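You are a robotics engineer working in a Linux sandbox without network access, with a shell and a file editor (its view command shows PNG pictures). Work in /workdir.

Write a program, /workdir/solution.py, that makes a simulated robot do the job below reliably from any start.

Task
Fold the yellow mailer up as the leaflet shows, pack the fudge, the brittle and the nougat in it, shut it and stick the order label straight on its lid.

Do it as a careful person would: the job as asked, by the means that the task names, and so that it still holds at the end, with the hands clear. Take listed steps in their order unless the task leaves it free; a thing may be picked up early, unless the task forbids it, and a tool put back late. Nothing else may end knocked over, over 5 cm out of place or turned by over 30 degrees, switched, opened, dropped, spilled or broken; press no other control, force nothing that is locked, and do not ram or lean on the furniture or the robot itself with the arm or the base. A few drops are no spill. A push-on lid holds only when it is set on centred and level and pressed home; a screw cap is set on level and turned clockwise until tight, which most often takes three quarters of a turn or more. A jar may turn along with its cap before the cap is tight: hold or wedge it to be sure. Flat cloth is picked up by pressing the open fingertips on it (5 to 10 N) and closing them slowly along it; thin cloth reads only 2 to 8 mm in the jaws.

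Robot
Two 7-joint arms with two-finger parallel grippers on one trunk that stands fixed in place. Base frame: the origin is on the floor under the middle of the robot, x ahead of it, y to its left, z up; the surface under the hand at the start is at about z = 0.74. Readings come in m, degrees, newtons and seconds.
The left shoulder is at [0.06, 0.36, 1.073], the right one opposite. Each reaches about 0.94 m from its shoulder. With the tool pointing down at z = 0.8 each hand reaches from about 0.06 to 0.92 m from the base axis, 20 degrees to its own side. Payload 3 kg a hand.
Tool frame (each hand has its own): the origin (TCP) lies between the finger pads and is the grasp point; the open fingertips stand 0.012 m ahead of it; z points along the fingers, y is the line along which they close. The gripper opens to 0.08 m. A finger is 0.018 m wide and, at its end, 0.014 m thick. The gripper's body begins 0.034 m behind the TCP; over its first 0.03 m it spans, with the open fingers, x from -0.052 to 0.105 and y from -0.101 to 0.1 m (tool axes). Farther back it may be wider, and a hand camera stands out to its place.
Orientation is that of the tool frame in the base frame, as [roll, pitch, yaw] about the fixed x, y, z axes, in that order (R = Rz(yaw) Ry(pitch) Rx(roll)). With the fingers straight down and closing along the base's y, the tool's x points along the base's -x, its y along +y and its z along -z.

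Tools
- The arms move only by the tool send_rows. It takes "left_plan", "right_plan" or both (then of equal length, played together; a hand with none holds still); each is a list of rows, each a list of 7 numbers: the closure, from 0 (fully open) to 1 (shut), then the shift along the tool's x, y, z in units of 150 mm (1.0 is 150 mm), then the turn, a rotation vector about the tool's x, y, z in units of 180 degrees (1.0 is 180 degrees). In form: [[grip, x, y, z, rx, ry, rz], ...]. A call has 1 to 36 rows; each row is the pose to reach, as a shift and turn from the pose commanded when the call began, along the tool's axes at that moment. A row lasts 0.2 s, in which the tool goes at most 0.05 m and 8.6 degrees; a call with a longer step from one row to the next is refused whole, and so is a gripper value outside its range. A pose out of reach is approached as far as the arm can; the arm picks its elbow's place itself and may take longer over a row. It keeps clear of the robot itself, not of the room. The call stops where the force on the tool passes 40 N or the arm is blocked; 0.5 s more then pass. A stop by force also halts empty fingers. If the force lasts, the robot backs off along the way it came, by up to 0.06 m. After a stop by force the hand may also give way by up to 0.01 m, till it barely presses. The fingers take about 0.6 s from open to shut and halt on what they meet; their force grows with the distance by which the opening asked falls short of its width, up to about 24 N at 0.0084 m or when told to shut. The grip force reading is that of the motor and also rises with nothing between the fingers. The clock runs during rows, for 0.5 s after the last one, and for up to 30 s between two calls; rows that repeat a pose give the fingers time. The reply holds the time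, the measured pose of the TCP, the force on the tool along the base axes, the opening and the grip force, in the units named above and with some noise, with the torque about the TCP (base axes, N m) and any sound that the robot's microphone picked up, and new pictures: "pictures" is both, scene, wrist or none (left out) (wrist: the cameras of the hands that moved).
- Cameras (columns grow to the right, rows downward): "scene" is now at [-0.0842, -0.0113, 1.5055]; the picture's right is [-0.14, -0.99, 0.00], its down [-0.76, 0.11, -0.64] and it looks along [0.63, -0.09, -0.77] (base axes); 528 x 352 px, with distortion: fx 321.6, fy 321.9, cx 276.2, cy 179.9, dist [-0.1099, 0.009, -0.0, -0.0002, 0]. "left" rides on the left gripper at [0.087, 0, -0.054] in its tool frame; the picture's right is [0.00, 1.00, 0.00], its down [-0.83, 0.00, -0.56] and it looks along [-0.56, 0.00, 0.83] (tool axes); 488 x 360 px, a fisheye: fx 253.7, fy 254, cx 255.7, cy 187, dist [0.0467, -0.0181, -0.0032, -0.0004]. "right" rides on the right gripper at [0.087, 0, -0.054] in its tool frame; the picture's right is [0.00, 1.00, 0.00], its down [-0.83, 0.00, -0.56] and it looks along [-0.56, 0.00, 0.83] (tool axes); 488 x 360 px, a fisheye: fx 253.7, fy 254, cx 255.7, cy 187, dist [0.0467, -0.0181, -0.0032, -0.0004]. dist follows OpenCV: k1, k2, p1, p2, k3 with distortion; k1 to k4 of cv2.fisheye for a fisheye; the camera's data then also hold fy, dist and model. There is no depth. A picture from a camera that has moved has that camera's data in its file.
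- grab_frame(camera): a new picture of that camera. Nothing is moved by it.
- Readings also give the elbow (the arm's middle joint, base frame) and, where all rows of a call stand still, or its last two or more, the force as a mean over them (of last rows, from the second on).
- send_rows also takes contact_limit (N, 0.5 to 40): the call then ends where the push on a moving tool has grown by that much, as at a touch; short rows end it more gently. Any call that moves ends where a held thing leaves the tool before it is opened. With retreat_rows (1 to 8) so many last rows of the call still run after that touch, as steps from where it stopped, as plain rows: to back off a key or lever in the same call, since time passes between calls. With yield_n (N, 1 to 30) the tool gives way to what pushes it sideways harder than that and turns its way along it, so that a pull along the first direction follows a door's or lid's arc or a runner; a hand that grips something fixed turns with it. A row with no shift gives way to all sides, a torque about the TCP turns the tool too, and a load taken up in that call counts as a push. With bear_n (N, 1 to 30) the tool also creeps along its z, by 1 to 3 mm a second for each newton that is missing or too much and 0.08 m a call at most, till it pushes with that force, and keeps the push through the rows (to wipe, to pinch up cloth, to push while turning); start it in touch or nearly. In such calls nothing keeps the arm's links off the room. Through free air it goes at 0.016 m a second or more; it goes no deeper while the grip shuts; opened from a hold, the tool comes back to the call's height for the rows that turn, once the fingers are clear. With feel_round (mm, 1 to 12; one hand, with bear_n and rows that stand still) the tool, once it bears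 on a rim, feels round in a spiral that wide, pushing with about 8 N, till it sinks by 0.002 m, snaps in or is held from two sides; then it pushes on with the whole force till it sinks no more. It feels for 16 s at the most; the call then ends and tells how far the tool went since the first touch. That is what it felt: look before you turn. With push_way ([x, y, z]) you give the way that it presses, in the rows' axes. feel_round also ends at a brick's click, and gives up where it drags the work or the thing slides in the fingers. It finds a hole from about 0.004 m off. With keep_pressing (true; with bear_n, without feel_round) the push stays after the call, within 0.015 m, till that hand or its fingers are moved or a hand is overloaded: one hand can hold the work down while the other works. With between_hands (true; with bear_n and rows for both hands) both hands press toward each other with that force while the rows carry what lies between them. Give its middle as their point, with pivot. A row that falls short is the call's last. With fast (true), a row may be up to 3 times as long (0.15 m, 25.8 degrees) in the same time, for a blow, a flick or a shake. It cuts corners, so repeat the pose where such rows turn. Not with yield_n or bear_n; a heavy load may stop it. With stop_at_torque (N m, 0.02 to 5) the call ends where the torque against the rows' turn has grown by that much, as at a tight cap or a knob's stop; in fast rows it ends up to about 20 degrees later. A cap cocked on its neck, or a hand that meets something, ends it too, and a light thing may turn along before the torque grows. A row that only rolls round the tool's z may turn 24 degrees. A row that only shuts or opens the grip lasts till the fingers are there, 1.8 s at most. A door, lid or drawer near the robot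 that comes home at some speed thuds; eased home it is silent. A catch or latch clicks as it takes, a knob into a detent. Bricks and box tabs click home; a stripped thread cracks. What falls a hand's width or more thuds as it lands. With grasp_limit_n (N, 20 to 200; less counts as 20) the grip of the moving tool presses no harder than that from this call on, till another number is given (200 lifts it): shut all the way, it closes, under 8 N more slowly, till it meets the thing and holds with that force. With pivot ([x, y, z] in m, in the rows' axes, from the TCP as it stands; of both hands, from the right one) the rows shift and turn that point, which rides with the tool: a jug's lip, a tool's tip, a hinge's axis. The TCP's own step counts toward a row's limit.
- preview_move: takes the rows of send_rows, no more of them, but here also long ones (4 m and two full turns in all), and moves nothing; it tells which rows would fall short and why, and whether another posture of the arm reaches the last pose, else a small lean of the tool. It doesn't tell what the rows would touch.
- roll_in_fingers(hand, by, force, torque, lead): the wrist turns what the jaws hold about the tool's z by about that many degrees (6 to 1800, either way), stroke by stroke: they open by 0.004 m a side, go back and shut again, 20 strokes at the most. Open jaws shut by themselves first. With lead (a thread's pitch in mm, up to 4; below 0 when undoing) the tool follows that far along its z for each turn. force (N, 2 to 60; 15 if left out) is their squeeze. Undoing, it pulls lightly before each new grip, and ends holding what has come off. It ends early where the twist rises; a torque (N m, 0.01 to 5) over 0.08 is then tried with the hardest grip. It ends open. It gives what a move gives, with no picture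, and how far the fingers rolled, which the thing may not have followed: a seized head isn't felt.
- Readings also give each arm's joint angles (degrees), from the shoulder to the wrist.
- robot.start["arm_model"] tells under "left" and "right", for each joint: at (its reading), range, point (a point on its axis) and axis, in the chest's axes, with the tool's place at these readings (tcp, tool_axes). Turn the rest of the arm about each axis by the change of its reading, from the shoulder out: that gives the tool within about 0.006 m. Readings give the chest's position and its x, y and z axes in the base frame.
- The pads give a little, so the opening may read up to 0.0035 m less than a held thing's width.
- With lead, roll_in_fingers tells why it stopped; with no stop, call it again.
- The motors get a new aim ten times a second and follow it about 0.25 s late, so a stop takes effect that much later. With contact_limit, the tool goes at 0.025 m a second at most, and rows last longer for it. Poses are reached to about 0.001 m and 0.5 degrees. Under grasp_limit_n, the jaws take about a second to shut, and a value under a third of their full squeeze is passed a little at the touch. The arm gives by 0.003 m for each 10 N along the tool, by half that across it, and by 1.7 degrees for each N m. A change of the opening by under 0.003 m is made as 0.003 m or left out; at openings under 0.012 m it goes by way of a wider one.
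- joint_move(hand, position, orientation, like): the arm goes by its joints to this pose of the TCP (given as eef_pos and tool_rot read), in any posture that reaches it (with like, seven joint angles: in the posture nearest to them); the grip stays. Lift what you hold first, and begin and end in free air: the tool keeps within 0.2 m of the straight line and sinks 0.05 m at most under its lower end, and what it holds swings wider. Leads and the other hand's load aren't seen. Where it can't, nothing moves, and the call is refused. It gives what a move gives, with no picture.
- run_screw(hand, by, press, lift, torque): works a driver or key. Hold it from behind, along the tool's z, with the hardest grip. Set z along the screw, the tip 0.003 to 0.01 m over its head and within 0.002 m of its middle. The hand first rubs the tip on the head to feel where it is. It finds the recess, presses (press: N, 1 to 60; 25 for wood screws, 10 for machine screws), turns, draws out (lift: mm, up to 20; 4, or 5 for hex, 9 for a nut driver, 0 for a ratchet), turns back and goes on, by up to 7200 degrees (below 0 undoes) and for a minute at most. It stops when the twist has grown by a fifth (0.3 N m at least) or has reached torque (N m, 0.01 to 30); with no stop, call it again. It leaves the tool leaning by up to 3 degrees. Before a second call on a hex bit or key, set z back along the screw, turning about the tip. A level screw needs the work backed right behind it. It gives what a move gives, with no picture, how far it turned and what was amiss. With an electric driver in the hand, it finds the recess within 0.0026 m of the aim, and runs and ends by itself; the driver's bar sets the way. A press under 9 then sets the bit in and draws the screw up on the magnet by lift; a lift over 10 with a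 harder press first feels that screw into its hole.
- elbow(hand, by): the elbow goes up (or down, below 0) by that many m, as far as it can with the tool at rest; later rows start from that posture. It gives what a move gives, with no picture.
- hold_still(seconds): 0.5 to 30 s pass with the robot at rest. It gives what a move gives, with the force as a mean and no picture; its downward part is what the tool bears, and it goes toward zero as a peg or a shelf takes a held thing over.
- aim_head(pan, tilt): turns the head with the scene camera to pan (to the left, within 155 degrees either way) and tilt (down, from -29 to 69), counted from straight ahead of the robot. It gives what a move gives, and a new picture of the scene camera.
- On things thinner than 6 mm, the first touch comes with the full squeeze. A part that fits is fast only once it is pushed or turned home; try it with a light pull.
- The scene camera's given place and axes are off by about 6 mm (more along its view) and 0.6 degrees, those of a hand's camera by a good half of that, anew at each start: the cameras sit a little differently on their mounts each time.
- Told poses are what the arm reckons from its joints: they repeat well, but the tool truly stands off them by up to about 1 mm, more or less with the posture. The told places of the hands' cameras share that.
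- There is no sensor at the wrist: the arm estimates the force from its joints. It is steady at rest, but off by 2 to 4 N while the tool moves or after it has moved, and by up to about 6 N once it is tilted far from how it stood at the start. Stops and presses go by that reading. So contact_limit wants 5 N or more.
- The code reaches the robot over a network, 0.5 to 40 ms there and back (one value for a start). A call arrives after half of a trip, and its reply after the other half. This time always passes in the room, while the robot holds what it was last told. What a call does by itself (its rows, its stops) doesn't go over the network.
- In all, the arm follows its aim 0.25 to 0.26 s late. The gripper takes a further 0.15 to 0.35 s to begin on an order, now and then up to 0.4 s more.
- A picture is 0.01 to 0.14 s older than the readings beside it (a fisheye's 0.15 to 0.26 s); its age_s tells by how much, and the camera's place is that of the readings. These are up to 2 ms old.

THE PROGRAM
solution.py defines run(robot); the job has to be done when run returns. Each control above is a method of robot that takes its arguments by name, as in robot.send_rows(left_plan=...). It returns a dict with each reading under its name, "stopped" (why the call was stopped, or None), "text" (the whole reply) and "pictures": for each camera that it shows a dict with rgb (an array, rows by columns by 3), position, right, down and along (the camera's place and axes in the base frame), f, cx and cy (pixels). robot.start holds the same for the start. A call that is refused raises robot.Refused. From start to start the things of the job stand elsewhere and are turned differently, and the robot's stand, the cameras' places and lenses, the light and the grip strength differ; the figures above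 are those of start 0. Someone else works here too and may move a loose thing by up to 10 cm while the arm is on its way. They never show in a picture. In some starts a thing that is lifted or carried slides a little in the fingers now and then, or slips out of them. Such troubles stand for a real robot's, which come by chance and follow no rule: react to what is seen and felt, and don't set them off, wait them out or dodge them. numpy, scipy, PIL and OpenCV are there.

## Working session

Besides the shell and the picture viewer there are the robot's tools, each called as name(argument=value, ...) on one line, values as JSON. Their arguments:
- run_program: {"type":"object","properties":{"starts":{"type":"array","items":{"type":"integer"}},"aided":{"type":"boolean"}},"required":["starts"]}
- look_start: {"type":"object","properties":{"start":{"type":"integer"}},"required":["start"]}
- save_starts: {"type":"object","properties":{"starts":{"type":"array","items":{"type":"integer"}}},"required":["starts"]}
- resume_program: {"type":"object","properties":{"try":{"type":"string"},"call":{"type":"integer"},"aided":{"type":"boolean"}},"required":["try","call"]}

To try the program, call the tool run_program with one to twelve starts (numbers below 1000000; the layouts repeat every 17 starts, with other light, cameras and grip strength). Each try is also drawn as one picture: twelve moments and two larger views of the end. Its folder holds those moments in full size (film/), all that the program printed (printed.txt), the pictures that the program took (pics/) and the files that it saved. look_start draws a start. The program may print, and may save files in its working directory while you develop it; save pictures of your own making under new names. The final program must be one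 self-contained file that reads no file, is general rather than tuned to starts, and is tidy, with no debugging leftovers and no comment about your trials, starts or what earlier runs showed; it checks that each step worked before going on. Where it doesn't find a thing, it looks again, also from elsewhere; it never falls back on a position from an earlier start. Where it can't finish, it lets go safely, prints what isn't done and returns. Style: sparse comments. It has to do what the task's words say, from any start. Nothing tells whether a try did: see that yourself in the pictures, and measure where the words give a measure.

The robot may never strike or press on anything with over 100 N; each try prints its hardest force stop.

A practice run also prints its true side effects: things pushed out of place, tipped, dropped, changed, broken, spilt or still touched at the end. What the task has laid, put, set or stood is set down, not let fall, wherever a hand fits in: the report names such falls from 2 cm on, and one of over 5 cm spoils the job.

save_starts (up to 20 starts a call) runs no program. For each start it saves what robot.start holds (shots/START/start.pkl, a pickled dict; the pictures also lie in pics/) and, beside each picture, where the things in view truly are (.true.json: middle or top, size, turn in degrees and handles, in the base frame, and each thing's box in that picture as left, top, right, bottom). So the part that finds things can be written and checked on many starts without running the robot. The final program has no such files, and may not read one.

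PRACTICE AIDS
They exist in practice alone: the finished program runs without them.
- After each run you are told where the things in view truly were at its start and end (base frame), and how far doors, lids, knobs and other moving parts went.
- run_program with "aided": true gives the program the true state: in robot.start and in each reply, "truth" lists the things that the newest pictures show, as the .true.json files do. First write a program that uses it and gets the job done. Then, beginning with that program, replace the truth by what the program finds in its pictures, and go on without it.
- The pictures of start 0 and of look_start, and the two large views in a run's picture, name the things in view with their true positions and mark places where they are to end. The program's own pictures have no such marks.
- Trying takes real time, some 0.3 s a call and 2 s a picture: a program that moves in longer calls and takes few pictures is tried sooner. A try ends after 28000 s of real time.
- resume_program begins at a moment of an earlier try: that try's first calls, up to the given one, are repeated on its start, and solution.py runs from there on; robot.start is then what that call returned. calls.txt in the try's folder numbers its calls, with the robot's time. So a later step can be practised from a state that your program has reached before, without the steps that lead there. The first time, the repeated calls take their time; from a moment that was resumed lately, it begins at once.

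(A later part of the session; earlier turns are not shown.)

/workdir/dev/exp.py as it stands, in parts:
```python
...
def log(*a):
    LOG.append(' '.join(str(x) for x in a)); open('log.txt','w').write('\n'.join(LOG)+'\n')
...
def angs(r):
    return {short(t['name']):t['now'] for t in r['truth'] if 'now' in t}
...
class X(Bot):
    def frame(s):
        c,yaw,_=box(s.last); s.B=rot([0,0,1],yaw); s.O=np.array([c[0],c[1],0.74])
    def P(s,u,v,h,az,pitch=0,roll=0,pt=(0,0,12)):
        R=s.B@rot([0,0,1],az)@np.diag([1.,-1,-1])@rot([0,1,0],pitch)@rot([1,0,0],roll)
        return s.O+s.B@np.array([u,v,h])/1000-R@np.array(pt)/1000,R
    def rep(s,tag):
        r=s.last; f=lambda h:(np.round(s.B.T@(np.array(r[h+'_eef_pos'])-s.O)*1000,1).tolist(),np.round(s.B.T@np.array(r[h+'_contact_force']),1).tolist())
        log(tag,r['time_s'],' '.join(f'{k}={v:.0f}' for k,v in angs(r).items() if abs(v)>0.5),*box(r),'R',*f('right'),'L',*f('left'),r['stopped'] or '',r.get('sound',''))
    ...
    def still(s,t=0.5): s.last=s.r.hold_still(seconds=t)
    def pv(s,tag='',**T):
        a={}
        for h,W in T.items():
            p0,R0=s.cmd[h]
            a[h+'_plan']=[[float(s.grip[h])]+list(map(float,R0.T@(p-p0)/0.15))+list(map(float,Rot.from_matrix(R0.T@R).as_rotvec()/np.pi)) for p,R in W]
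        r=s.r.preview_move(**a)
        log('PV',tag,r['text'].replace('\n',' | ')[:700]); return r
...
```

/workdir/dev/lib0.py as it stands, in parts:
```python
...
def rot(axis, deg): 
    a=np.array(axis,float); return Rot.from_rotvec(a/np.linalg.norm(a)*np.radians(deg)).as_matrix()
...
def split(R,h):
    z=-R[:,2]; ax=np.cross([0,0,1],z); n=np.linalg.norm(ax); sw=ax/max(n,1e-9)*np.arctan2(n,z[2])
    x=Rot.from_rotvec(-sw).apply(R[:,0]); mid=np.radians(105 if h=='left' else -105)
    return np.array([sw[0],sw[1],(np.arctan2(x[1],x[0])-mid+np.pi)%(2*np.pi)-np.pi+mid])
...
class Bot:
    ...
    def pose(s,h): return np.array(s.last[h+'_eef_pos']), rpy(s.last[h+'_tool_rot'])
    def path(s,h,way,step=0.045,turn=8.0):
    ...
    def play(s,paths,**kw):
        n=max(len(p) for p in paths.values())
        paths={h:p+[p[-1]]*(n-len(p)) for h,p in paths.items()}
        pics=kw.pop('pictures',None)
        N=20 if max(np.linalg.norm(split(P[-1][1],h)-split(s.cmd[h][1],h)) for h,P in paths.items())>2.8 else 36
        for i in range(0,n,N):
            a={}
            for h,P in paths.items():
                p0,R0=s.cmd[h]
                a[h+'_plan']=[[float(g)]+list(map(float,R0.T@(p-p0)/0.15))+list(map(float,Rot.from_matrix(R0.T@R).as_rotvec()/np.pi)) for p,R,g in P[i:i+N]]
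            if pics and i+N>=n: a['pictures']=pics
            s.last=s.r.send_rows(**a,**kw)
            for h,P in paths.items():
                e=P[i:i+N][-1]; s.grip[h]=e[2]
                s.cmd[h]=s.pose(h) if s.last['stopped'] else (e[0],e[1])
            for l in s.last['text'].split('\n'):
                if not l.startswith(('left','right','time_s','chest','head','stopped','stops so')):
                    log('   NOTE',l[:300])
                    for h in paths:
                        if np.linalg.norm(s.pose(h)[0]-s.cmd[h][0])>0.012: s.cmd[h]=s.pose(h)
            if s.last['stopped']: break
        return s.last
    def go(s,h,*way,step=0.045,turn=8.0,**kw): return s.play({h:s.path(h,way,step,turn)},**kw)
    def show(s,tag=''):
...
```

View /workdir/v/a.png

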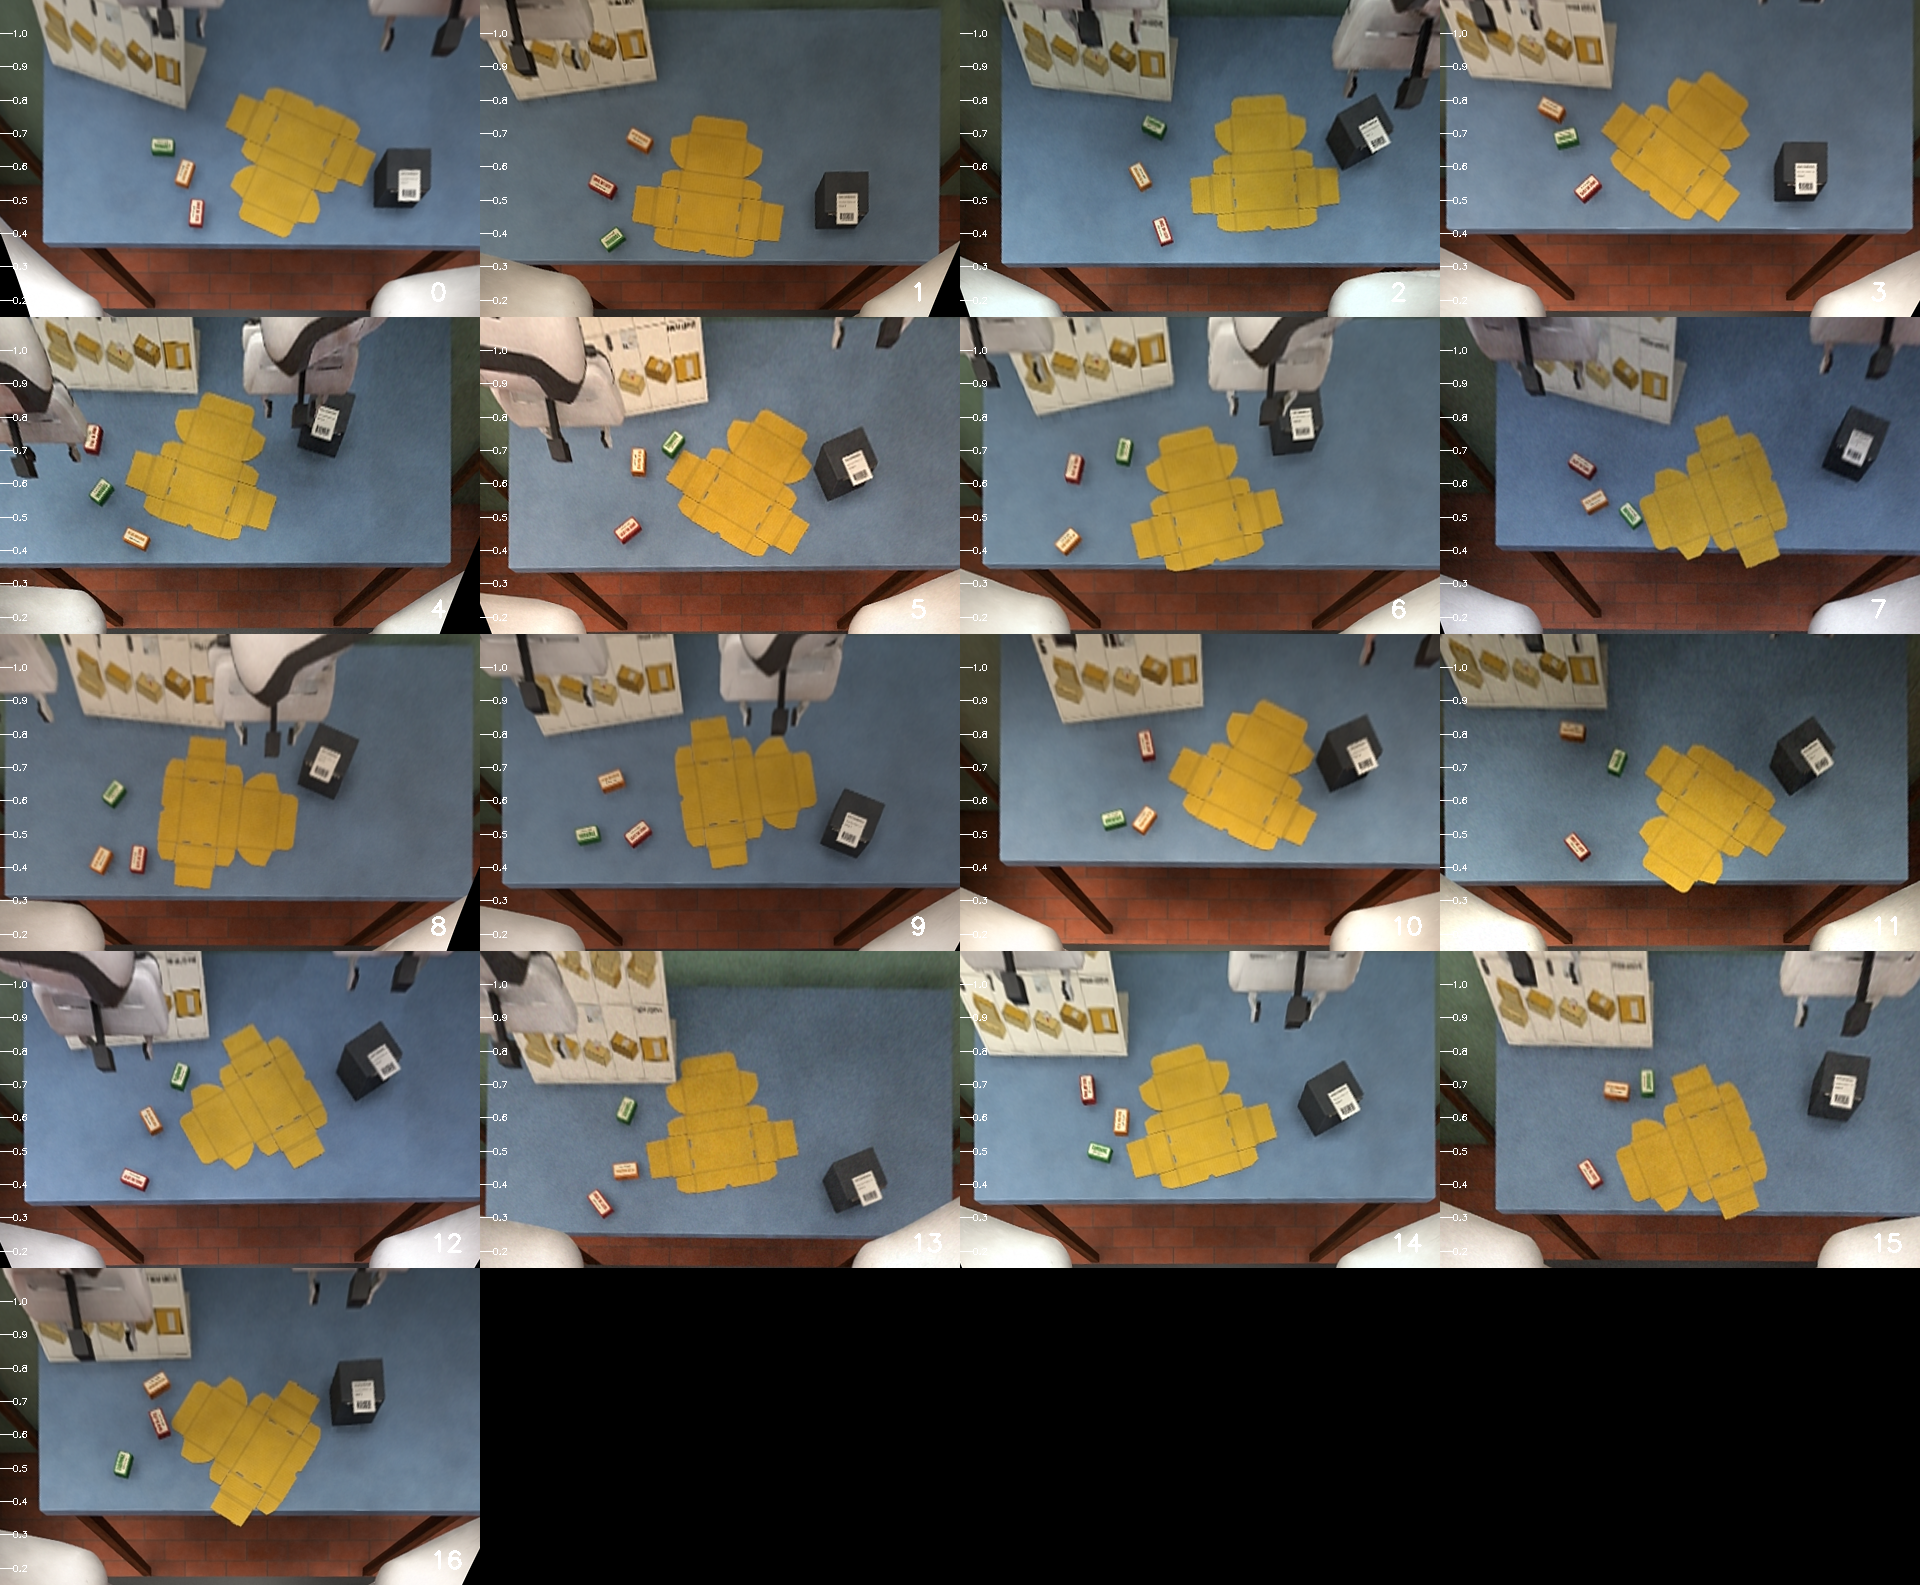

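```bash
cd /workdir; python - <<'EOF'
s=open('dev/lib0.py').read()
s=s.replace("""            for l in s.last['text'].split""","""            if s.last['stopped']:
                for h in s.cmd: s.cmd[h]=s.pose(h)
            for l in s.last['text'].split""")
open('dev/lib0.py','w').write(s)
EOF
cat > dev/e13.py <<'EOF'
def run(robot):
    b=X(robot); b.frame(); P=b.P; rep=b.rep
    b.B=b.B@rot([0,0,1],180)
    H=lambda h:P(30,0,h,180+20,pitch=0)
    def Q(u,h,pitch=-40): return P(u,20,h,0,pitch=pitch,pt=(-9,0,12))
    def hold():
        b.go('left',H(7),H(4),H(2),H(-1),H(-4)); rep('hold')
    for pt in (-30,-40,-50): b.pv(pt,right=[Q(250,100,pt),Q(240,-20,pt)])
    b.play({'left':b.path('left',[(*P(30,0,100,90),0.0)]),'right':b.path('right',[(*Q(250,100),1.0)])}); rep('over')
    H=lambda h:P(30,0,h,90)
    b.go('left',H(10)); hold()
    b.go('right',Q(235,10),Q(235,-18),Q(212,-18),pictures='both'); rep('under')
    def C(t):
        o=np.radians(t); return 98+59*np.cos(o)+7*np.cos(1.5*o)+44*np.cos(2*o),59*np.sin(o)+7*np.sin(1.5*o)+44*np.sin(2*o)-max(0,10-t/2.5)
    for tgt in (10,20,30,45):
        b.go('right',*[Q(*C(t)) for t in np.linspace(0,tgt,8)],step=0.01); b.still(0.6); rep('up%d'%tgt)
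        b.go('right',*[Q(*C(t)) for t in np.linspace(tgt,0,8)],Q(212,-18),step=0.01); b.still(1); rep('off')
    b.go('right',*[Q(*C(t)) for t in np.linspace(0,45,8)],step=0.01)
    for u in (125,105,90):
        b.go('right',Q(u,85),step=0.01,pictures='both'); b.still(0.6); rep('in%d'%u)
        b.go('right',Q(*C(45)),*[Q(*C(t)) for t in np.linspace(45,10,5)],step=0.01); b.still(1); rep('off')
        b.go('right',*[Q(*C(t)) for t in np.linspace(10,45,5)],step=0.01)
    b.go('right',*[Q(*C(t)) for t in np.linspace(45,10,5)],step=0.01)
    b.still(10); rep('wait')
EOF
cat dev/lib0.py dev/exp.py dev/e13.py > solution.py
```

```text
(no output)
```

run_program(starts=[7], aided=true)

```text
start 7: the program ran to its end; ended at 99 s after 42 calls; force stops 0; side effects: sw box is still touched; picture: runs/016_start7/film.png
truly, at the start (base frame, m): yellow mailer middle [0.574, -0.169, 0.741], turned 21.0 degrees; fudge middle [0.637, 0.288, 0.748], turned 57.0 degrees; yellow mailer inside top [0.572, -0.165, 0.743], turned 21.0 degrees; brittle middle [0.532, 0.251, 0.748], turned -60.0 degrees; nougat middle [0.494, 0.144, 0.748], turned 41.0 degrees; order label middle [0.634, -0.478, 0.815], turned -111.0 degrees; yellow mailer front wall middle [0.606, -0.251, 0.741], turned to 0.0 degrees (shut 90.0, open 0.0); yellow mailer left front ear middle [0.493, -0.294, 0.741], turned to -0.0 degrees (shut 90.0, open 0.0); label feeder middle [0.674, -0.494, 0.777], turned -111.0 degrees; yellow mailer tuck flap middle [0.48, 0.072, 0.741], turned to -0.0 degrees (shut 90.0, open 0.0); yellow mailer left outer wall middle [0.455, -0.215, 0.741], turned to -0.0 degrees (shut 90.0, open 0.0); yellow mailer left wall top middle [0.424, -0.227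, 0.741], turned to -0.0 degrees (shut 90.0, open 0.0); yellow mailer right lid wing middle [0.611, 0.035, 0.741], turned to 0.0 degrees (shut 90.0, open 0.0); yellow mailer right front ear middle [0.718, -0.206, 0.741], turned to -0.0 degrees (shut 90.0, open 0.0); yellow mailer left inner wall middle [0.394, -0.239, 0.741], turned to -0.0 degrees (shut 90.0, open 0.0); yellow mailer lid middle [0.51, -0.005, 0.741], turned to -0.0 degrees (shut 90.0, open 0.0)
truly, at the end (base frame, m): yellow mailer middle [0.575, -0.17, 0.741], turned 21.0 degrees; fudge middle [0.637, 0.288, 0.748], turned 57.0 degrees; yellow mailer inside top [0.573, -0.166, 0.743], turned 21.0 degrees; brittle middle [0.532, 0.251, 0.748], turned -60.0 degrees; nougat middle [0.494, 0.144, 0.748], turned 41.0 degrees; order label middle [0.634, -0.478, 0.815], turned -111.0 degrees; yellow mailer front wall middle [0.607, -0.252, 0.742], turned to 0.0 degrees (shut 90.0, open 0.0); yellow mailer back wall middle [0.543, -0.087, 0.741], turned to 0.0 degrees (shut 90.0, open 0.0); yellow mailer left outer wall middle [0.456, -0.216, 0.742], turned to 0.0 degrees (shut 90.0, open 0.0); yellow mailer left front ear middle [0.494, -0.295, 0.742], turned to -0.0 degrees (shut 90.0, open 0.0); yellow mailer left back ear middle [0.43, -0.133, 0.742], turned to 0.0 degrees (shut 90.0, open 0.0); yellow mailer left wall top middle [0.425, -0.228, 0.742], turned to -0.0 degrees (shut 90.0, open 0.0); yellow mailer right outer wall middle [0.694, -0.123, 0.741], turned to 0.0 degrees (shut 90.0, open 0.0); yellow mailer left inner wall middle [0.395, -0.24, 0.741], turned to -0.0 degrees (shut 90.0, open 0.0); yellow mailer right front ear middle [0.719, -0.207, 0.742], turned to 0.0 degrees (shut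 90.0, open 0.0); yellow mailer right back ear middle [0.656, -0.045, 0.742], turned to 0.0 degrees (shut 90.0, open 0.0)
truly, parts that move: yellow mailer front wall turns from 90 (shut) to 0 (open) degrees: 0 at the start, 0 to 0 on the way, 0 at the end; yellow mailer left front ear turns from 90 (shut) to 0 (open) degrees: -0 at the start, -0 to -0 on the way, -0 at the end; yellow mailer tuck flap turns from 90 (shut) to 0 (open) degrees: -0 at the start, -0 to -0 on the way, -0 at the end; yellow mailer left outer wall turns from 90 (shut) to 0 (open) degrees: -0 at the start, -0 to -0 on the way, 0 at the end; yellow mailer left wall top turns from 90 (shut) to 0 (open) degrees: -0 at the start, -0 to -0 on the way, -0 at the end; yellow mailer right lid wing turns from 90 (shut) to 0 (open) degrees: 0 at the start, 0 to 0 on the way, 0 at the end; yellow mailer right front ear turns from 90 (shut) to 0 (open) degrees: -0 at the start, -0 to -0 on the way, 0 at the end; yellow mailer left inner wall turns from 90 (shut) to 0 (open) degrees: -0 at the start, -0 to -0 on the way, -0 at the end
```

```bash
cd /workdir; cat runs/016_start7/log.txt
```

```text
PV -30 right hand would fall short: row 2 (row 2: the arm would meet the robot's body; short by 0.099 m and 0.0 degrees; another posture of the arm reaches the last pose)
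PV -40 right hand would fall short: row 2 (row 2: the arm would meet the robot's body; short by 0.119 m and 0.0 degrees; no clear posture reaches the last pose from here; it does with the tool turned by [-11.0, -4.0, -10.0] degrees about the base axes)
PV -50 right hand would fall short: row 1, 2 (row 1: joint 4, 5 at its end (1 is at the shoulder); short by 0.03 m and 5.0 degrees; no clear posture reaches the last pose from here; it does with the tool turned by [3.0, 12.0, 8.0] degrees about the base axes)
over 10.3  [0.574, -0.169, 0.741] 21.0 0 R [263.9, 20.6, 103.9] [-0.1, 2.3, 2.1] L [30.2, -0.0, 111.6] [-0.3, 1.3, 0.8]  
hold 12.8  [0.575, -0.17, 0.741] 21.0 0 R [263.9, 20.4, 104.0] [0.2, 2.5, 1.8] L [29.5, 1.5, 15.2] [1.9, -0.8, 13.1]  
under 13.5  [0.575, -0.17, 0.741] 21.0 0 R [263.4, 20.6, 102.5] [0.2, 1.7, 2.1] L [29.5, 1.5, 15.2] [2.5, -1.4, 13.7]  
up10 16.8  [0.575, -0.17, 0.741] 21.0 0 R [256.0, 20.5, 141.6] [0.0, 0.9, 0.5] L [29.4, 1.6, 15.2] [2.2, -1.0, 13.1]  
off 20.7  [0.575, -0.17, 0.741] 21.0 0 R [263.4, 19.9, 102.4] [-0.2, 1.6, 3.7] L [29.4, 1.6, 15.2] [2.3, -1.0, 13.1]  
up20 23.9  [0.575, -0.17, 0.741] 21.0 0 R [245.1, 20.9, 170.7] [0.3, -0.0, -0.3] L [29.4, 1.6, 15.2] [2.1, -0.8, 13.0]  
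off 27.8  [0.575, -0.17, 0.741] 21.0 0 R [264.0, 20.1, 102.6] [-1.2, 0.9, 3.0] L [29.4, 1.6, 15.2] [2.2, -1.0, 13.0]  
up30 32.4  [0.575, -0.17, 0.741] 21.0 0 R [227.6, 20.5, 192.6] [1.0, 0.8, 2.0] L [29.4, 1.6, 15.2] [2.1, -0.7, 13.0]  
off 37.7  [0.575, -0.17, 0.741] 21.0 0 R [263.6, 20.6, 102.9] [-0.9, 1.0, 1.7] L [29.4, 1.7, 15.2] [1.6, -0.7, 12.5]  
up45 42.7  [0.575, -0.17, 0.741] 21.0 0 R [193.8, 20.3, 212.4] [2.6, 1.7, 1.7] L [29.4, 1.7, 15.2] [1.8, -0.7, 12.5]  
off 48.4  [0.575, -0.17, 0.741] 21.0 0 R [263.6, 19.8, 102.4] [-1.2, 0.3, 3.1] L [29.4, 1.7, 15.2] [1.5, -1.4, 12.6]  
in125 54.4  [0.575, -0.17, 0.741] 21.0 0 R [176.5, 20.2, 205.3] [1.5, 1.4, 1.3] L [29.4, 1.7, 15.2] [1.4, -1.0, 12.5]  
off 59.4  [0.575, -0.17, 0.741] 21.0 0 R [255.5, 20.2, 141.4] [-0.5, 1.9, 2.6] L [29.4, 1.7, 15.2] [1.3, -1.1, 12.6]  
in105 65.0  [0.575, -0.17, 0.741] 21.0 0 R [156.4, 20.4, 204.8] [1.4, 1.2, 1.0] L [29.4, 1.8, 15.2] [1.2, -1.0, 12.6]  
off 70.5  [0.575, -0.17, 0.741] 21.0 0 R [255.9, 20.3, 141.7] [-1.6, 1.9, 3.9] L [29.4, 1.8, 15.2] [1.4, -0.9, 12.6]  
in90 76.5  [0.575, -0.17, 0.741] 21.0 0 R [149.0, 20.2, 205.8] [1.1, 1.5, 2.8] L [29.3, 1.8, 15.2] [1.3, -0.9, 12.5]  
off 82.3  [0.575, -0.17, 0.741] 21.0 0 R [263.4, 20.9, 142.5] [-0.2, 0.9, 3.1] L [29.3, 1.8, 15.2] [1.5, -0.9, 12.7]  
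wait 99.1  [0.575, -0.17, 0.741] 21.0 0 R [263.6, 20.5, 143.2] [-0.1, 2.1, 4.2] L [29.3, 1.8, 15.2] [1.2, -0.7, 12.6]  
```

```bash
cd /workdir; python - <<'EOF'
s=open('dev/lib0.py').read()
i=s.index("            for l in s.last['text'].split"); j=s.index("            if s.last['stopped']: break")
s=s[:i]+"""            for l in s.last['text'].split('\\n'):
                if not l.split(':')[0].replace('left_','').replace('right_','') in ('time_s','eef_pos','tool_rot','contact_force','ft_torque','finger_gap','grip_force','joint angles','elbow','chest position','chest axes','head pan, tilt','stops so far') and 'joints allow' not in l and not l.startswith('stopped'):
                    log('   NOTE',l[:300])
                    if 'short' in l:
                        for h in paths: s.cmd[h]=s.pose(h)
"""+s[j:]
open('dev/lib0.py','w').write(s)
EOF
cat > dev/e13.py <<'EOF'
def run(robot):
    b=X(robot); b.frame(); P=b.P; rep=b.rep
    b.B=b.B@rot([0,0,1],180)
    H=lambda h:P(20,0,h,180)
    def hold():
        b.go('right',H(7),H(4),H(2),H(-1),H(-4)); rep('hold')
    b.play({'right':b.path('right',[(*H(100),0.0)]),'left':b.path('left',[(*P(260,35,150,0),1.0)])}); rep('over')
    good=[]
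    for o in ((0,-40,0),(0,-30,0),(90,0,40),(90,0,-40),(-90,0,40),(-90,0,-40),(180,40,0)):
        R=P(0,0,0,*o)[1]; z=b.B.T@R[:,2]
        if z[0]>0: continue
        def Q(u,h,o=o):
            R=P(0,0,0,*o)[1]; L=b.B.T@R
            pt=(9*np.sign(L[2,0]),0,12) if o[1] else (0,14*np.sign(L[2,1]),12)
            return P(u,35,h,*o,pt=pt)
        r=b.pv(o,left=[Q(250,100),Q(235,-12),Q(212,-12),Q(160,70),Q(95,85)])
        if 'every row' in r['text']: good.append(Q)
    if not good: return
    Q=good[0]
    b.go('right',H(10)); hold()
    b.go('left',Q(250,100),Q(235,10),Q(235,-12),Q(212,-12),pictures='both'); rep('under')
    def C(t):
        o=np.radians(t); return 98+59*np.cos(o)+7*np.cos(1.5*o)+44*np.cos(2*o),59*np.sin(o)+7*np.sin(1.5*o)+44*np.sin(2*o)-max(0,10-t/2.5)
    for tgt in (10,20,30,45):
        b.go('left',*[Q(*C(t)) for t in np.linspace(0,tgt,8)],step=0.01); b.still(0.6); rep('up%d'%tgt)
        b.go('left',*[Q(*C(t)) for t in np.linspace(tgt,0,8)],Q(212,-12),step=0.01); b.still(1); rep('off')
    b.go('left',*[Q(*C(t)) for t in np.linspace(0,45,8)],step=0.01)
    for u in (125,105,90):
        b.go('left',Q(u,85),step=0.01,pictures='both'); b.still(0.6); rep('in%d'%u)
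        b.go('left',Q(*C(45)),*[Q(*C(t)) for t in np.linspace(45,10,5)],step=0.01); b.still(1); rep('off')
        b.go('left',*[Q(*C(t)) for t in np.linspace(10,45,5)],step=0.01)
    b.go('left',*[Q(*C(t)) for t in np.linspace(45,10,5)],step=0.01)
    b.still(10); rep('wait')
EOF
cat dev/lib0.py dev/exp.py dev/e13.py > solution.py
```

```text
(no output)
```

run_program(starts=[16], aided=true)

```text
start 16: the program ran to its end; ended at 84 s after 43 calls; force stops 0; side effects: sw box is still touched; sw box left inner is still touched; picture: runs/017_start16/film.png
truly, at the start (base frame, m): yellow mailer middle [0.526, -0.074, 0.741], turned -32.0 degrees; fudge middle [0.608, 0.236, 0.748], turned 21.0 degrees; yellow mailer inside top [0.528, -0.071, 0.743], turned -32.0 degrees; brittle middle [0.72, 0.244, 0.748], turned 122.0 degrees; nougat middle [0.488, 0.343, 0.748], turned -16.0 degrees; order label middle [0.619, -0.331, 0.815], turned -86.0 degrees; yellow mailer right front ear middle [0.582, -0.212, 0.741], turned to -0.0 degrees (shut 90.0, open 0.0); yellow mailer right outer wall middle [0.634, -0.142, 0.741], turned to -0.0 degrees (shut 90.0, open 0.0); yellow mailer front wall middle [0.479, -0.149, 0.741], turned to 0.0 degrees (shut 90.0, open 0.0); yellow mailer right wall top middle [0.662, -0.16, 0.741], turned to 0.0 degrees (shut 90.0, open 0.0); yellow mailer left lid wing middle [0.528, 0.133, 0.741], turned to 0.0 degrees (shut 90.0, open 0.0); label feeder middle [0.662, -0.328, 0.777], turned -86.0 degrees; yellow mailer right inner wall middle [0.69, -0.177, 0.741], turned to 0.0 degrees (shut 90.0, open 0.0); yellow mailer right back ear middle [0.675, -0.065, 0.741], turned to 0.0 degrees (shut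 90.0, open 0.0); yellow mailer left back ear middle [0.47, 0.064, 0.741], turned to 0.0 degrees (shut 90.0, open 0.0); yellow mailer back wall middle [0.573, 0.001, 0.741], turned to -0.0 degrees (shut 90.0, open 0.0)
truly, at the end (base frame, m): yellow mailer middle [0.531, -0.075, 0.741], turned -31.0 degrees; fudge middle [0.608, 0.236, 0.748], turned 21.0 degrees; yellow mailer inside top [0.533, -0.072, 0.743], turned -31.0 degrees; brittle middle [0.72, 0.244, 0.748], turned 122.0 degrees; order label middle [0.619, -0.331, 0.815], turned -86.0 degrees; yellow mailer left inner wall middle [0.4, 0.004, 0.818], turned to 6.1 degrees (shut 90.0, open 0.0); yellow mailer left wall top middle [0.413, -0.003, 0.79], turned to 6.8 degrees (shut 90.0, open 0.0); yellow mailer front wall middle [0.485, -0.151, 0.742], turned to 0.0 degrees (shut 90.0, open 0.0); yellow mailer back wall middle [0.577, 0.0, 0.741], turned to -0.0 degrees (shut 90.0, open 0.0); yellow mailer left outer wall middle [0.431, -0.014, 0.764], turned to 49.9 degrees (shut 90.0, open 0.0); yellow mailer left front ear middle [0.382, -0.087, 0.742], turned to 0.0 degrees (shut 90.0, open 0.0); yellow mailer left back ear middle [0.473, 0.062, 0.742], turned to 0.0 degrees (shut 90.0, open 0.0); yellow mailer right outer wall middle [0.64, -0.142, 0.742], turned to 0.0 degrees (shut 90.0, open 0.0); yellow mailer right back ear middle [0.68, -0.064, 0.742], turned to 0.0 degrees (shut 90.0, open 0.0); yellow mailer right front ear middle [0.589, -0.213, 0.742], turned to 0.0 degrees (shut 90.0, open 0.0); yellow mailer lid middle [0.622, 0.074, 0.741], turned to 0.0 degrees (shut 90.0, open 0.0)
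truly, parts that move: yellow mailer right front ear turns from 90 (shut) to 0 (open) degrees: -0 at the start, -0 to -0 on the way, 0 at the end; yellow mailer right outer wall turns from 90 (shut) to 0 (open) degrees: -0 at the start, -0 to -0 on the way, 0 at the end; yellow mailer front wall turns from 90 (shut) to 0 (open) degrees: 0 at the start, 0 to 0 on the way, 0 at the end; yellow mailer right wall top turns from 90 (shut) to 0 (open) degrees: 0 at the start, 0 to 0 on the way, 0 at the end; yellow mailer left lid wing turns from 90 (shut) to 0 (open) degrees: 0 at the start, 0 to 0 on the way, 0 at the end; yellow mailer right inner wall turns from 90 (shut) to 0 (open) degrees: 0 at the start, 0 to 0 on the way, 0 at the end; yellow mailer right back ear turns from 90 (shut) to 0 (open) degrees: 0 at the start, 0 to 0 on the way, 0 at the end; yellow mailer left back ear turns from 90 (shut) to 0 (open) degrees: 0 at the start, 0 to 0 on the way, 0 at the end
```

```bash
cd /workdir; cat runs/017_start16/log.txt
```

```text
over 4.7  [0.526, -0.074, 0.741] -32.0 0 R [19.9, 0.2, 112.3] [0.3, -1.7, 1.1] L [260.2, 34.9, 161.6] [-0.4, 1.4, 0.1]  
PV (0, -40, 0) left hand would fall short: row 5 (row 5: the arm would meet the robot's body; short by 0.055 m and 0.0 degrees; another posture of the arm reaches the last pose)
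PV (0, -30, 0) every row is in reach
PV (90, 0, 40) left hand would fall short: row 3, 5 (row 3: the arm would meet the robot's body; short by 0.011 m and 0.0 degrees; another posture of the arm reaches the last pose)
PV (-90, 0, -40) every row is in reach
PV (180, 40, 0) left hand would fall short: row 2, 3, 5 (row 2: the arm would meet the robot's body; short by 0.041 m and 0.0 degrees; another posture of the arm reaches the last pose)
hold 7.2  [0.526, -0.074, 0.741] -32.0 0 R [20.0, -0.5, 15.2] [4.2, 3.8, 17.3] L [260.4, 35.0, 161.6] [-0.1, 1.8, 0.4]  
under 10.4 low=1 [0.528, -0.075, 0.741] -32.0 0 R [18.9, -0.8, 15.4] [0.7, -0.0, 11.3] L [227.2, 36.2, -6.0] [3.2, 1.7, -1.2]  
up10 13.6 liw=6 lwt=7 low=10 [0.531, -0.075, 0.741] -32.0 0 R [17.5, -1.7, 15.1] [-1.2, 0.2, 15.2] L [218.2, 35.2, 27.4] [0.3, 0.6, -2.3]  
off 17.5 liw=1 lwt=1 [0.531, -0.075, 0.741] -31.0 0 R [17.5, -1.6, 15.1] [-1.1, 1.2, 15.4] L [226.0, 35.7, -5.8] [-0.1, 0.3, -0.3]  
up20 20.7 liw=8 lwt=9 low=21 [0.531, -0.075, 0.741] -31.0 0 R [17.5, -1.6, 15.1] [-1.0, 1.1, 15.3] L [207.2, 35.6, 56.3] [0.6, -0.7, -1.1]  
off 24.5 liw=-1 lwt=-2 low=4 [0.531, -0.076, 0.741] -31.0 0 R [17.6, -1.5, 15.1] [-0.9, 1.4, 15.5] L [225.5, 35.2, -5.9] [-0.8, 0.1, 0.5]  
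up30 29.2 liw=8 lwt=9 low=35 [0.531, -0.076, 0.741] -31.0 0 R [17.6, -1.5, 15.1] [-1.0, 1.1, 15.4] L [190.2, 35.3, 78.1] [0.3, 0.2, -0.5]  
off 34.4 liw=-1 lwt=-1 low=11 [0.531, -0.076, 0.741] -31.0 0 R [17.6, -1.5, 15.1] [-1.0, 1.3, 15.5] L [226.0, 35.4, -5.9] [-0.8, 0.8, -0.3]  
   NOTE left hand out of reach, approached as far as the arm can: row 16 (row 16: the arm would meet the other arm; short by 0.004 m and 0.0 degrees)
up45 39.2 liw=7 lwt=8 low=49 [0.531, -0.076, 0.741] -31.0 0 R [17.6, -1.5, 15.1] [-0.8, 1.1, 15.5] L [167.9, 34.9, 93.1] [-0.4, 0.9, -1.4]  
   NOTE left hand out of reach, approached as far as the arm can: row 1 (row 1: the arm would meet the other arm; short by 0.006 m and 0.0 degrees)
off 41.5 liw=7 lwt=8 low=49 [0.531, -0.076, 0.741] -31.0 0 R [17.6, -1.5, 15.1] [-0.8, 1.3, 15.6] L [167.9, 34.9, 93.2] [-0.6, 0.9, -1.5]  
   NOTE left hand out of reach, approached as far as the arm can: row 27 (row 27: the arm would meet the other arm; short by 0.004 m and 0.0 degrees)
   NOTE left hand out of reach, approached as far as the arm can: row 1 (row 1: the arm would meet the other arm; short by 0.01 m and 0.0 degrees)
in125 49.2 liw=6 lwt=7 low=50 [0.531, -0.075, 0.741] -31.0 0 R [17.6, -1.5, 15.1] [-0.9, 1.1, 15.3] L [167.7, 35.5, 93.4] [0.3, 1.2, -2.0]  
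   NOTE left hand out of reach, approached as far as the arm can: row 1 (row 1: the arm would meet the other arm; short by 0.006 m and 0.0 degrees)
off 51.5 liw=6 lwt=7 low=50 [0.531, -0.075, 0.741] -31.0 0 R [17.6, -1.5, 15.1] [-0.8, 1.3, 15.4] L [167.6, 35.5, 93.4] [0.3, 1.4, -2.1]  
   NOTE left hand out of reach, approached as far as the arm can: row 20 (row 20: the arm would meet the other arm; short by 0.005 m and 0.0 degrees)
   NOTE left hand out of reach, approached as far as the arm can: row 1 (row 1: the arm would meet the other arm; short by 0.01 m and 0.0 degrees)
in105 57.8 liw=6 lwt=7 low=50 [0.531, -0.075, 0.741] -31.0 0 R [17.6, -1.5, 15.1] [-0.9, 1.1, 15.5] L [167.4, 34.3, 92.8] [-0.1, 0.7, -1.6]  
   NOTE left hand out of reach, approached as far as the arm can: row 1 (row 1: the arm would meet the other arm; short by 0.006 m and 0.0 degrees)
off 60.1 liw=6 lwt=7 low=50 [0.531, -0.075, 0.741] -31.0 0 R [17.6, -1.5, 15.1] [-0.8, 1.0, 15.5] L [167.4, 34.3, 92.8] [-0.1, 0.6, -1.6]  
   NOTE left hand out of reach, approached as far as the arm can: row 20 (row 20: the arm would meet the other arm; short by 0.005 m and 0.0 degrees)
   NOTE left hand out of reach, approached as far as the arm can: row 1 (row 1: the arm would meet the other arm; short by 0.009 m and 0.0 degrees)
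in90 66.5 liw=6 lwt=7 low=50 [0.531, -0.075, 0.741] -31.0 0 R [17.6, -1.5, 15.1] [-0.4, 0.8, 15.3] L [167.1, 35.7, 92.6] [0.1, 0.3, -1.0]  
   NOTE left hand out of reach, approached as far as the arm can: row 1 (row 1: the arm would meet the other arm; short by 0.006 m and 0.0 degrees)
off 68.7 liw=6 lwt=7 low=50 [0.531, -0.075, 0.741] -31.0 0 R [17.6, -1.5, 15.1] [-0.4, 0.8, 15.3] L [167.1, 35.7, 92.6] [0.2, 0.2, -1.0]  
   NOTE left hand out of reach, approached as far as the arm can: row 20 (row 20: the arm would meet the other arm; short by 0.005 m and 0.0 degrees)
   NOTE left hand out of reach, approached as far as the arm can: row 1 (row 1: the arm would meet the other arm; short by 0.006 m and 0.0 degrees)
wait 84.4 liw=6 lwt=7 low=50 [0.531, -0.075, 0.741] -31.0 0 R [17.6, -1.6, 15.1] [-0.4, 0.8, 15.2] L [168.0, 34.8, 93.4] [0.4, 0.0, -1.1]  
```

```bash
cd /workdir; sed -n 14,24p runs/017_start16/calls.txt; cat > dev/e14.py <<'EOF'
def run(robot):
    b=X(robot); b.frame(); P=b.P; rep=b.rep
    b.B=b.B@rot([0,0,1],180)
    H=lambda h,u=-75:P(u,0,h,180,pitch=-15,pt=(9,0,12))
    def Q(u,h,p=-30): return P(u,20,h,0,p,0,pt=(-9,0,12))
    b.go('left',Q(225,20)); rep('off49')
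    b.go('right',P(17,0,20,180),H(20),H(7),H(4),H(2),H(-1),H(-3)); rep('hold')
    def C(t,r=48):
        o=np.radians(t); return 98+r*np.cos(o)+1.5*np.sin(o),1.4+r*np.sin(o)-1.5*np.cos(o)
    def A(): return angs(b.last).get('low',0)
    def W(t):
        o=np.radians(t); r=85; return Q(98+r*np.cos(o),r*np.sin(o),-40)
    b.go('left',Q(215,25,-40),W(20),step=0.02)
    for tgt in (60,80,100,120,140):
        b.go('left',*[W(t) for t in np.arange(max(20,A()-10),tgt+1,10)],W(tgt),step=0.02,pictures='both'); b.still(0.6); rep('up%d'%tgt)
        b.go('left',*[W(t) for t in np.arange(tgt,max(15,tgt-85),-10)],step=0.02); rep('off'); b.still(3); rep('off')
    b.still(20); rep('wait')
EOF
cat dev/lib0.py dev/exp.py dev/e14.py > solution.py
```

```text
14 19.6 s send_rows
15 20.7 s hold_still
16 23.0 s send_rows
17 24.5 s hold_still
18 28.1 s send_rows
19 29.2 s hold_still
20 32.9 s send_rows
21 34.4 s hold_still
22 38.1 s send_rows
23 39.2 s hold_still
24 40.0 s send_rows
```

resume_program(try="017_start16", call=23, aided=true)

```text
start 16: the program ran to its end; ended at 110 s after 24 calls; force stops 0; side effects: sw box is still touched; picture: runs/018_start16/film.png
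truly, at the start (base frame, m): yellow mailer middle [0.526, -0.074, 0.741], turned -32.0 degrees; fudge middle [0.608, 0.236, 0.748], turned 21.0 degrees; yellow mailer inside top [0.528, -0.071, 0.743], turned -32.0 degrees; brittle middle [0.72, 0.244, 0.748], turned 122.0 degrees; nougat middle [0.488, 0.343, 0.748], turned -16.0 degrees; order label middle [0.619, -0.331, 0.815], turned -86.0 degrees; yellow mailer right front ear middle [0.582, -0.212, 0.741], turned to -0.0 degrees (shut 90.0, open 0.0); yellow mailer right outer wall middle [0.634, -0.142, 0.741], turned to -0.0 degrees (shut 90.0, open 0.0); yellow mailer front wall middle [0.479, -0.149, 0.741], turned to 0.0 degrees (shut 90.0, open 0.0); yellow mailer right wall top middle [0.662, -0.16, 0.741], turned to 0.0 degrees (shut 90.0, open 0.0); yellow mailer left lid wing middle [0.528, 0.133, 0.741], turned to 0.0 degrees (shut 90.0, open 0.0); label feeder middle [0.662, -0.328, 0.777], turned -86.0 degrees; yellow mailer right inner wall middle [0.69, -0.177, 0.741], turned to 0.0 degrees (shut 90.0, open 0.0); yellow mailer right back ear middle [0.675, -0.065, 0.741], turned to 0.0 degrees (shut 90.0, open 0.0); yellow mailer left back ear middle [0.47, 0.064, 0.741], turned to 0.0 degrees (shut 90.0, open 0.0); yellow mailer back wall middle [0.573, 0.001, 0.741], turned to -0.0 degrees (shut 90.0, open 0.0)
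truly, at the end (base frame, m): yellow mailer middle [0.533, -0.075, 0.741], turned -31.0 degrees; fudge middle [0.608, 0.236, 0.748], turned 21.0 degrees; yellow mailer inside top [0.535, -0.072, 0.743], turned -31.0 degrees; brittle middle [0.72, 0.244, 0.748], turned 122.0 degrees; nougat middle [0.488, 0.343, 0.748], turned -16.0 degrees; order label middle [0.619, -0.331, 0.815], turned -86.0 degrees; yellow mailer left inner wall middle [0.429, -0.012, 0.833], turned to 1.4 degrees (shut 90.0, open 0.0); yellow mailer left wall top middle [0.435, -0.016, 0.802], turned to 1.5 degrees (shut 90.0, open 0.0); yellow mailer right outer wall middle [0.643, -0.142, 0.742], turned to 0.0 degrees (shut 90.0, open 0.0); yellow mailer left outer wall middle [0.442, -0.02, 0.77], turned to 74.4 degrees (shut 90.0, open 0.0); yellow mailer right wall top middle [0.671, -0.159, 0.742], turned to -0.0 degrees (shut 90.0, open 0.0); yellow mailer right front ear middle [0.591, -0.213, 0.742], turned to 0.0 degrees (shut 90.0, open 0.0); yellow mailer right back ear middle [0.682, -0.063, 0.742], turned to 0.0 degrees (shut 90.0, open 0.0); yellow mailer left front ear middle [0.384, -0.087, 0.742], turned to 0.0 degrees (shut 90.0, open 0.0); yellow mailer front wall middle [0.487, -0.151, 0.741], turned to 0.0 degrees (shut 90.0, open 0.0); yellow mailer back wall middle [0.579, 0.001, 0.741], turned to 0.0 degrees (shut 90.0, open 0.0)
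truly, parts that move: yellow mailer right front ear turns from 90 (shut) to 0 (open) degrees: -0 at the start, -0 to -0 on the way, 0 at the end; yellow mailer right outer wall turns from 90 (shut) to 0 (open) degrees: -0 at the start, -0 to -0 on the way, 0 at the end; yellow mailer front wall turns from 90 (shut) to 0 (open) degrees: 0 at the start, 0 to 0 on the way, 0 at the end; yellow mailer right wall top turns from 90 (shut) to 0 (open) degrees: 0 at the start, 0 to 0 on the way, -0 at the end; yellow mailer left lid wing turns from 90 (shut) to 0 (open) degrees: 0 at the start, 0 to 0 on the way, 0 at the end; yellow mailer right inner wall turns from 90 (shut) to 0 (open) degrees: 0 at the start, 0 to 0 on the way, -0 at the end; yellow mailer right back ear turns from 90 (shut) to 0 (open) degrees: 0 at the start, 0 to 0 on the way, 0 at the end; yellow mailer left back ear turns from 90 (shut) to 0 (open) degrees: 0 at the start, 0 to 0 on the way, 0 at the end
```

```bash
cd /workdir; ls runs | tail -2; cat runs/018*/log.txt
```

```text
017_start16
018_start16
off49 40.5 liw=1 lwt=1 low=22 [0.531, -0.076, 0.741] -31.0 0 R [23.0, -0.8, 15.2] [-0.9, 1.1, 15.5] L [239.2, 21.3, 26.1] [-0.6, 0.9, -0.5]  
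hold 42.8 liw=1 lwt=1 low=22 [0.531, -0.076, 0.741] -31.0 0 R [-67.4, 0.8, 16.8] [9.6, 8.2, 32.8] L [239.4, 21.2, 26.5] [-0.8, 1.5, 0.1]  
up60 47.8 liw=4 lwt=5 low=58 [0.532, -0.076, 0.741] -31.0 0 R [-67.9, 0.5, 16.8] [9.5, 7.8, 32.7] L [154.7, 19.7, 76.5] [-0.0, -0.1, -0.7]  
off 49.3 liw=2 lwt=2 low=29 [0.532, -0.076, 0.741] -31.0 0 R [-68.2, 0.2, 16.8] [8.5, 7.3, 32.6] L [193.0, 20.1, 32.3] [0.3, -0.2, 1.3]  
off 52.8 liw=2 lwt=2 low=29 [0.532, -0.076, 0.741] -31.0 0 R [-68.2, 0.2, 16.8] [8.3, 6.9, 32.6] L [192.7, 20.1, 32.8] [0.5, 0.9, 1.7]  
up80 56.1 liw=3 lwt=3 low=79 [0.532, -0.075, 0.741] -31.0 0 R [-68.3, 0.1, 16.8] [8.2, 6.7, 32.5] L [127.1, 19.8, 87.2] [0.2, 1.0, -0.7]  
off 58.0 liw=1 lwt=1 low=39 [0.532, -0.075, 0.741] -31.0 0 R [-68.3, 0.1, 16.8] [8.2, 6.6, 32.6] L [192.5, 19.9, 31.8] [-1.7, 0.6, -0.4]  
off 61.5 liw=1 lwt=1 low=39 [0.532, -0.075, 0.741] -31.0 0 R [-68.4, 0.1, 16.8] [8.1, 6.4, 32.4] L [192.1, 19.7, 32.1] [-1.7, 0.7, -0.5]  
up100 65.0 liw=1 lwt=2 low=100 [0.532, -0.075, 0.741] -31.0 0 R [-68.4, -0.1, 16.8] [7.8, 6.0, 32.2] L [97.4, 20.2, 86.8] [-0.6, 0.4, 0.1]  
off 67.3 liw=1 lwt=1 low=51 [0.532, -0.075, 0.741] -31.0 0 R [-68.5, -0.1, 16.8] [7.5, 5.6, 32.0] L [191.7, 20.1, 32.5] [-0.2, 0.8, -1.5]  
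off 70.8 liw=1 lwt=1 low=51 [0.533, -0.075, 0.741] -31.0 0 R [-68.8, -0.0, 16.7] [7.1, 5.5, 31.8] L [191.6, 19.9, 32.3] [-0.5, 0.7, -1.4]  
up120 74.7 lwt=2 liw=1 low=121 [0.533, -0.075, 0.741] -31.0 0 R [-68.8, -0.0, 16.7] [6.9, 5.3, 31.8] L [69.6, 20.3, 77.4] [-1.0, 0.8, -0.1]  
off 77.0 liw=1 lwt=1 low=63 [0.533, -0.075, 0.741] -31.0 0 R [-68.9, -0.1, 16.7] [6.8, 6.0, 32.3] L [177.1, 20.4, 58.0] [-0.6, 0.8, -0.4]  
off 80.5 liw=1 lwt=1 low=63 [0.533, -0.075, 0.741] -31.0 0 R [-68.9, -0.2, 16.7] [6.6, 5.1, 31.7] L [177.2, 20.2, 58.1] [-0.4, 1.0, -0.1]  
up140 84.1 lwt=3 liw=1 low=141 [0.533, -0.075, 0.741] -31.0 0 R [-68.9, -0.2, 16.7] [6.5, 4.6, 31.4] L [47.4, 20.1, 58.9] [0.4, -0.8, 2.6]  
off 86.5 liw=1 lwt=2 low=74 [0.533, -0.075, 0.741] -31.0 0 R [-69.0, -0.3, 16.7] [6.3, 4.8, 30.9] L [154.4, 20.2, 77.1] [-0.7, 0.4, -0.3]  
off 90.0 liw=1 lwt=2 low=74 [0.533, -0.075, 0.741] -31.0 0 R [-69.0, -0.3, 16.7] [6.3, 4.5, 31.7] L [154.3, 20.4, 77.2] [-0.7, 0.6, -0.2]  
wait 110.5 liw=1 lwt=2 low=74 [0.533, -0.075, 0.741] -31.0 0 R [-69.2, -0.5, 16.6] [5.7, 3.5, 31.2] L [154.3, 20.4, 77.1] [-0.7, 0.5, -0.3]  
```

```bash
cd /workdir; tail -2 runs/018_start16/calls.txt; cat > dev/e15.py <<'EOF'
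def run(robot):
    b=X(robot); b.frame(); P=b.P; rep=b.rep
    b.B=b.B@rot([0,0,1],180)
    def Q(u,h,p=-30): return P(u,20,h,0,p,0,pt=(-9,0,12))
    def W(t,r=85):
        o=np.radians(t); return Q(98+r*np.cos(o),r*np.sin(o),-40)
    for tgt,wait in ((140,0.5),(140,25)):
        b.go('left',*[W(t) for t in np.arange(60,tgt+1,10)],step=0.02); b.still(wait); rep('up%d'%tgt)
        b.go('left',*[W(t) for t in np.arange(tgt,55,-10)],step=0.02); rep('off')
    for u,h in ((55,22),(55,14),(55,10),(55,7),(55,4.5)):
        b.go('left',*[W(t) for t in np.arange(60,121,15)],Q(62,55,-30),Q(u,30,-20),Q(u,h+4,-20),Q(u,h+2,-20),Q(u,h,-20),step=0.03); rep('flat%d'%h)
        b.go('left',Q(u,30,-20),Q(62,55,-30),*[W(t) for t in np.arange(120,55,-15)],step=0.03); rep('off')
    b.still(10); rep('wait')
EOF
cat dev/lib0.py dev/exp.py dev/e15.py > solution.py
```

```text
46 90.0 s hold_still
47 110.5 s hold_still
```

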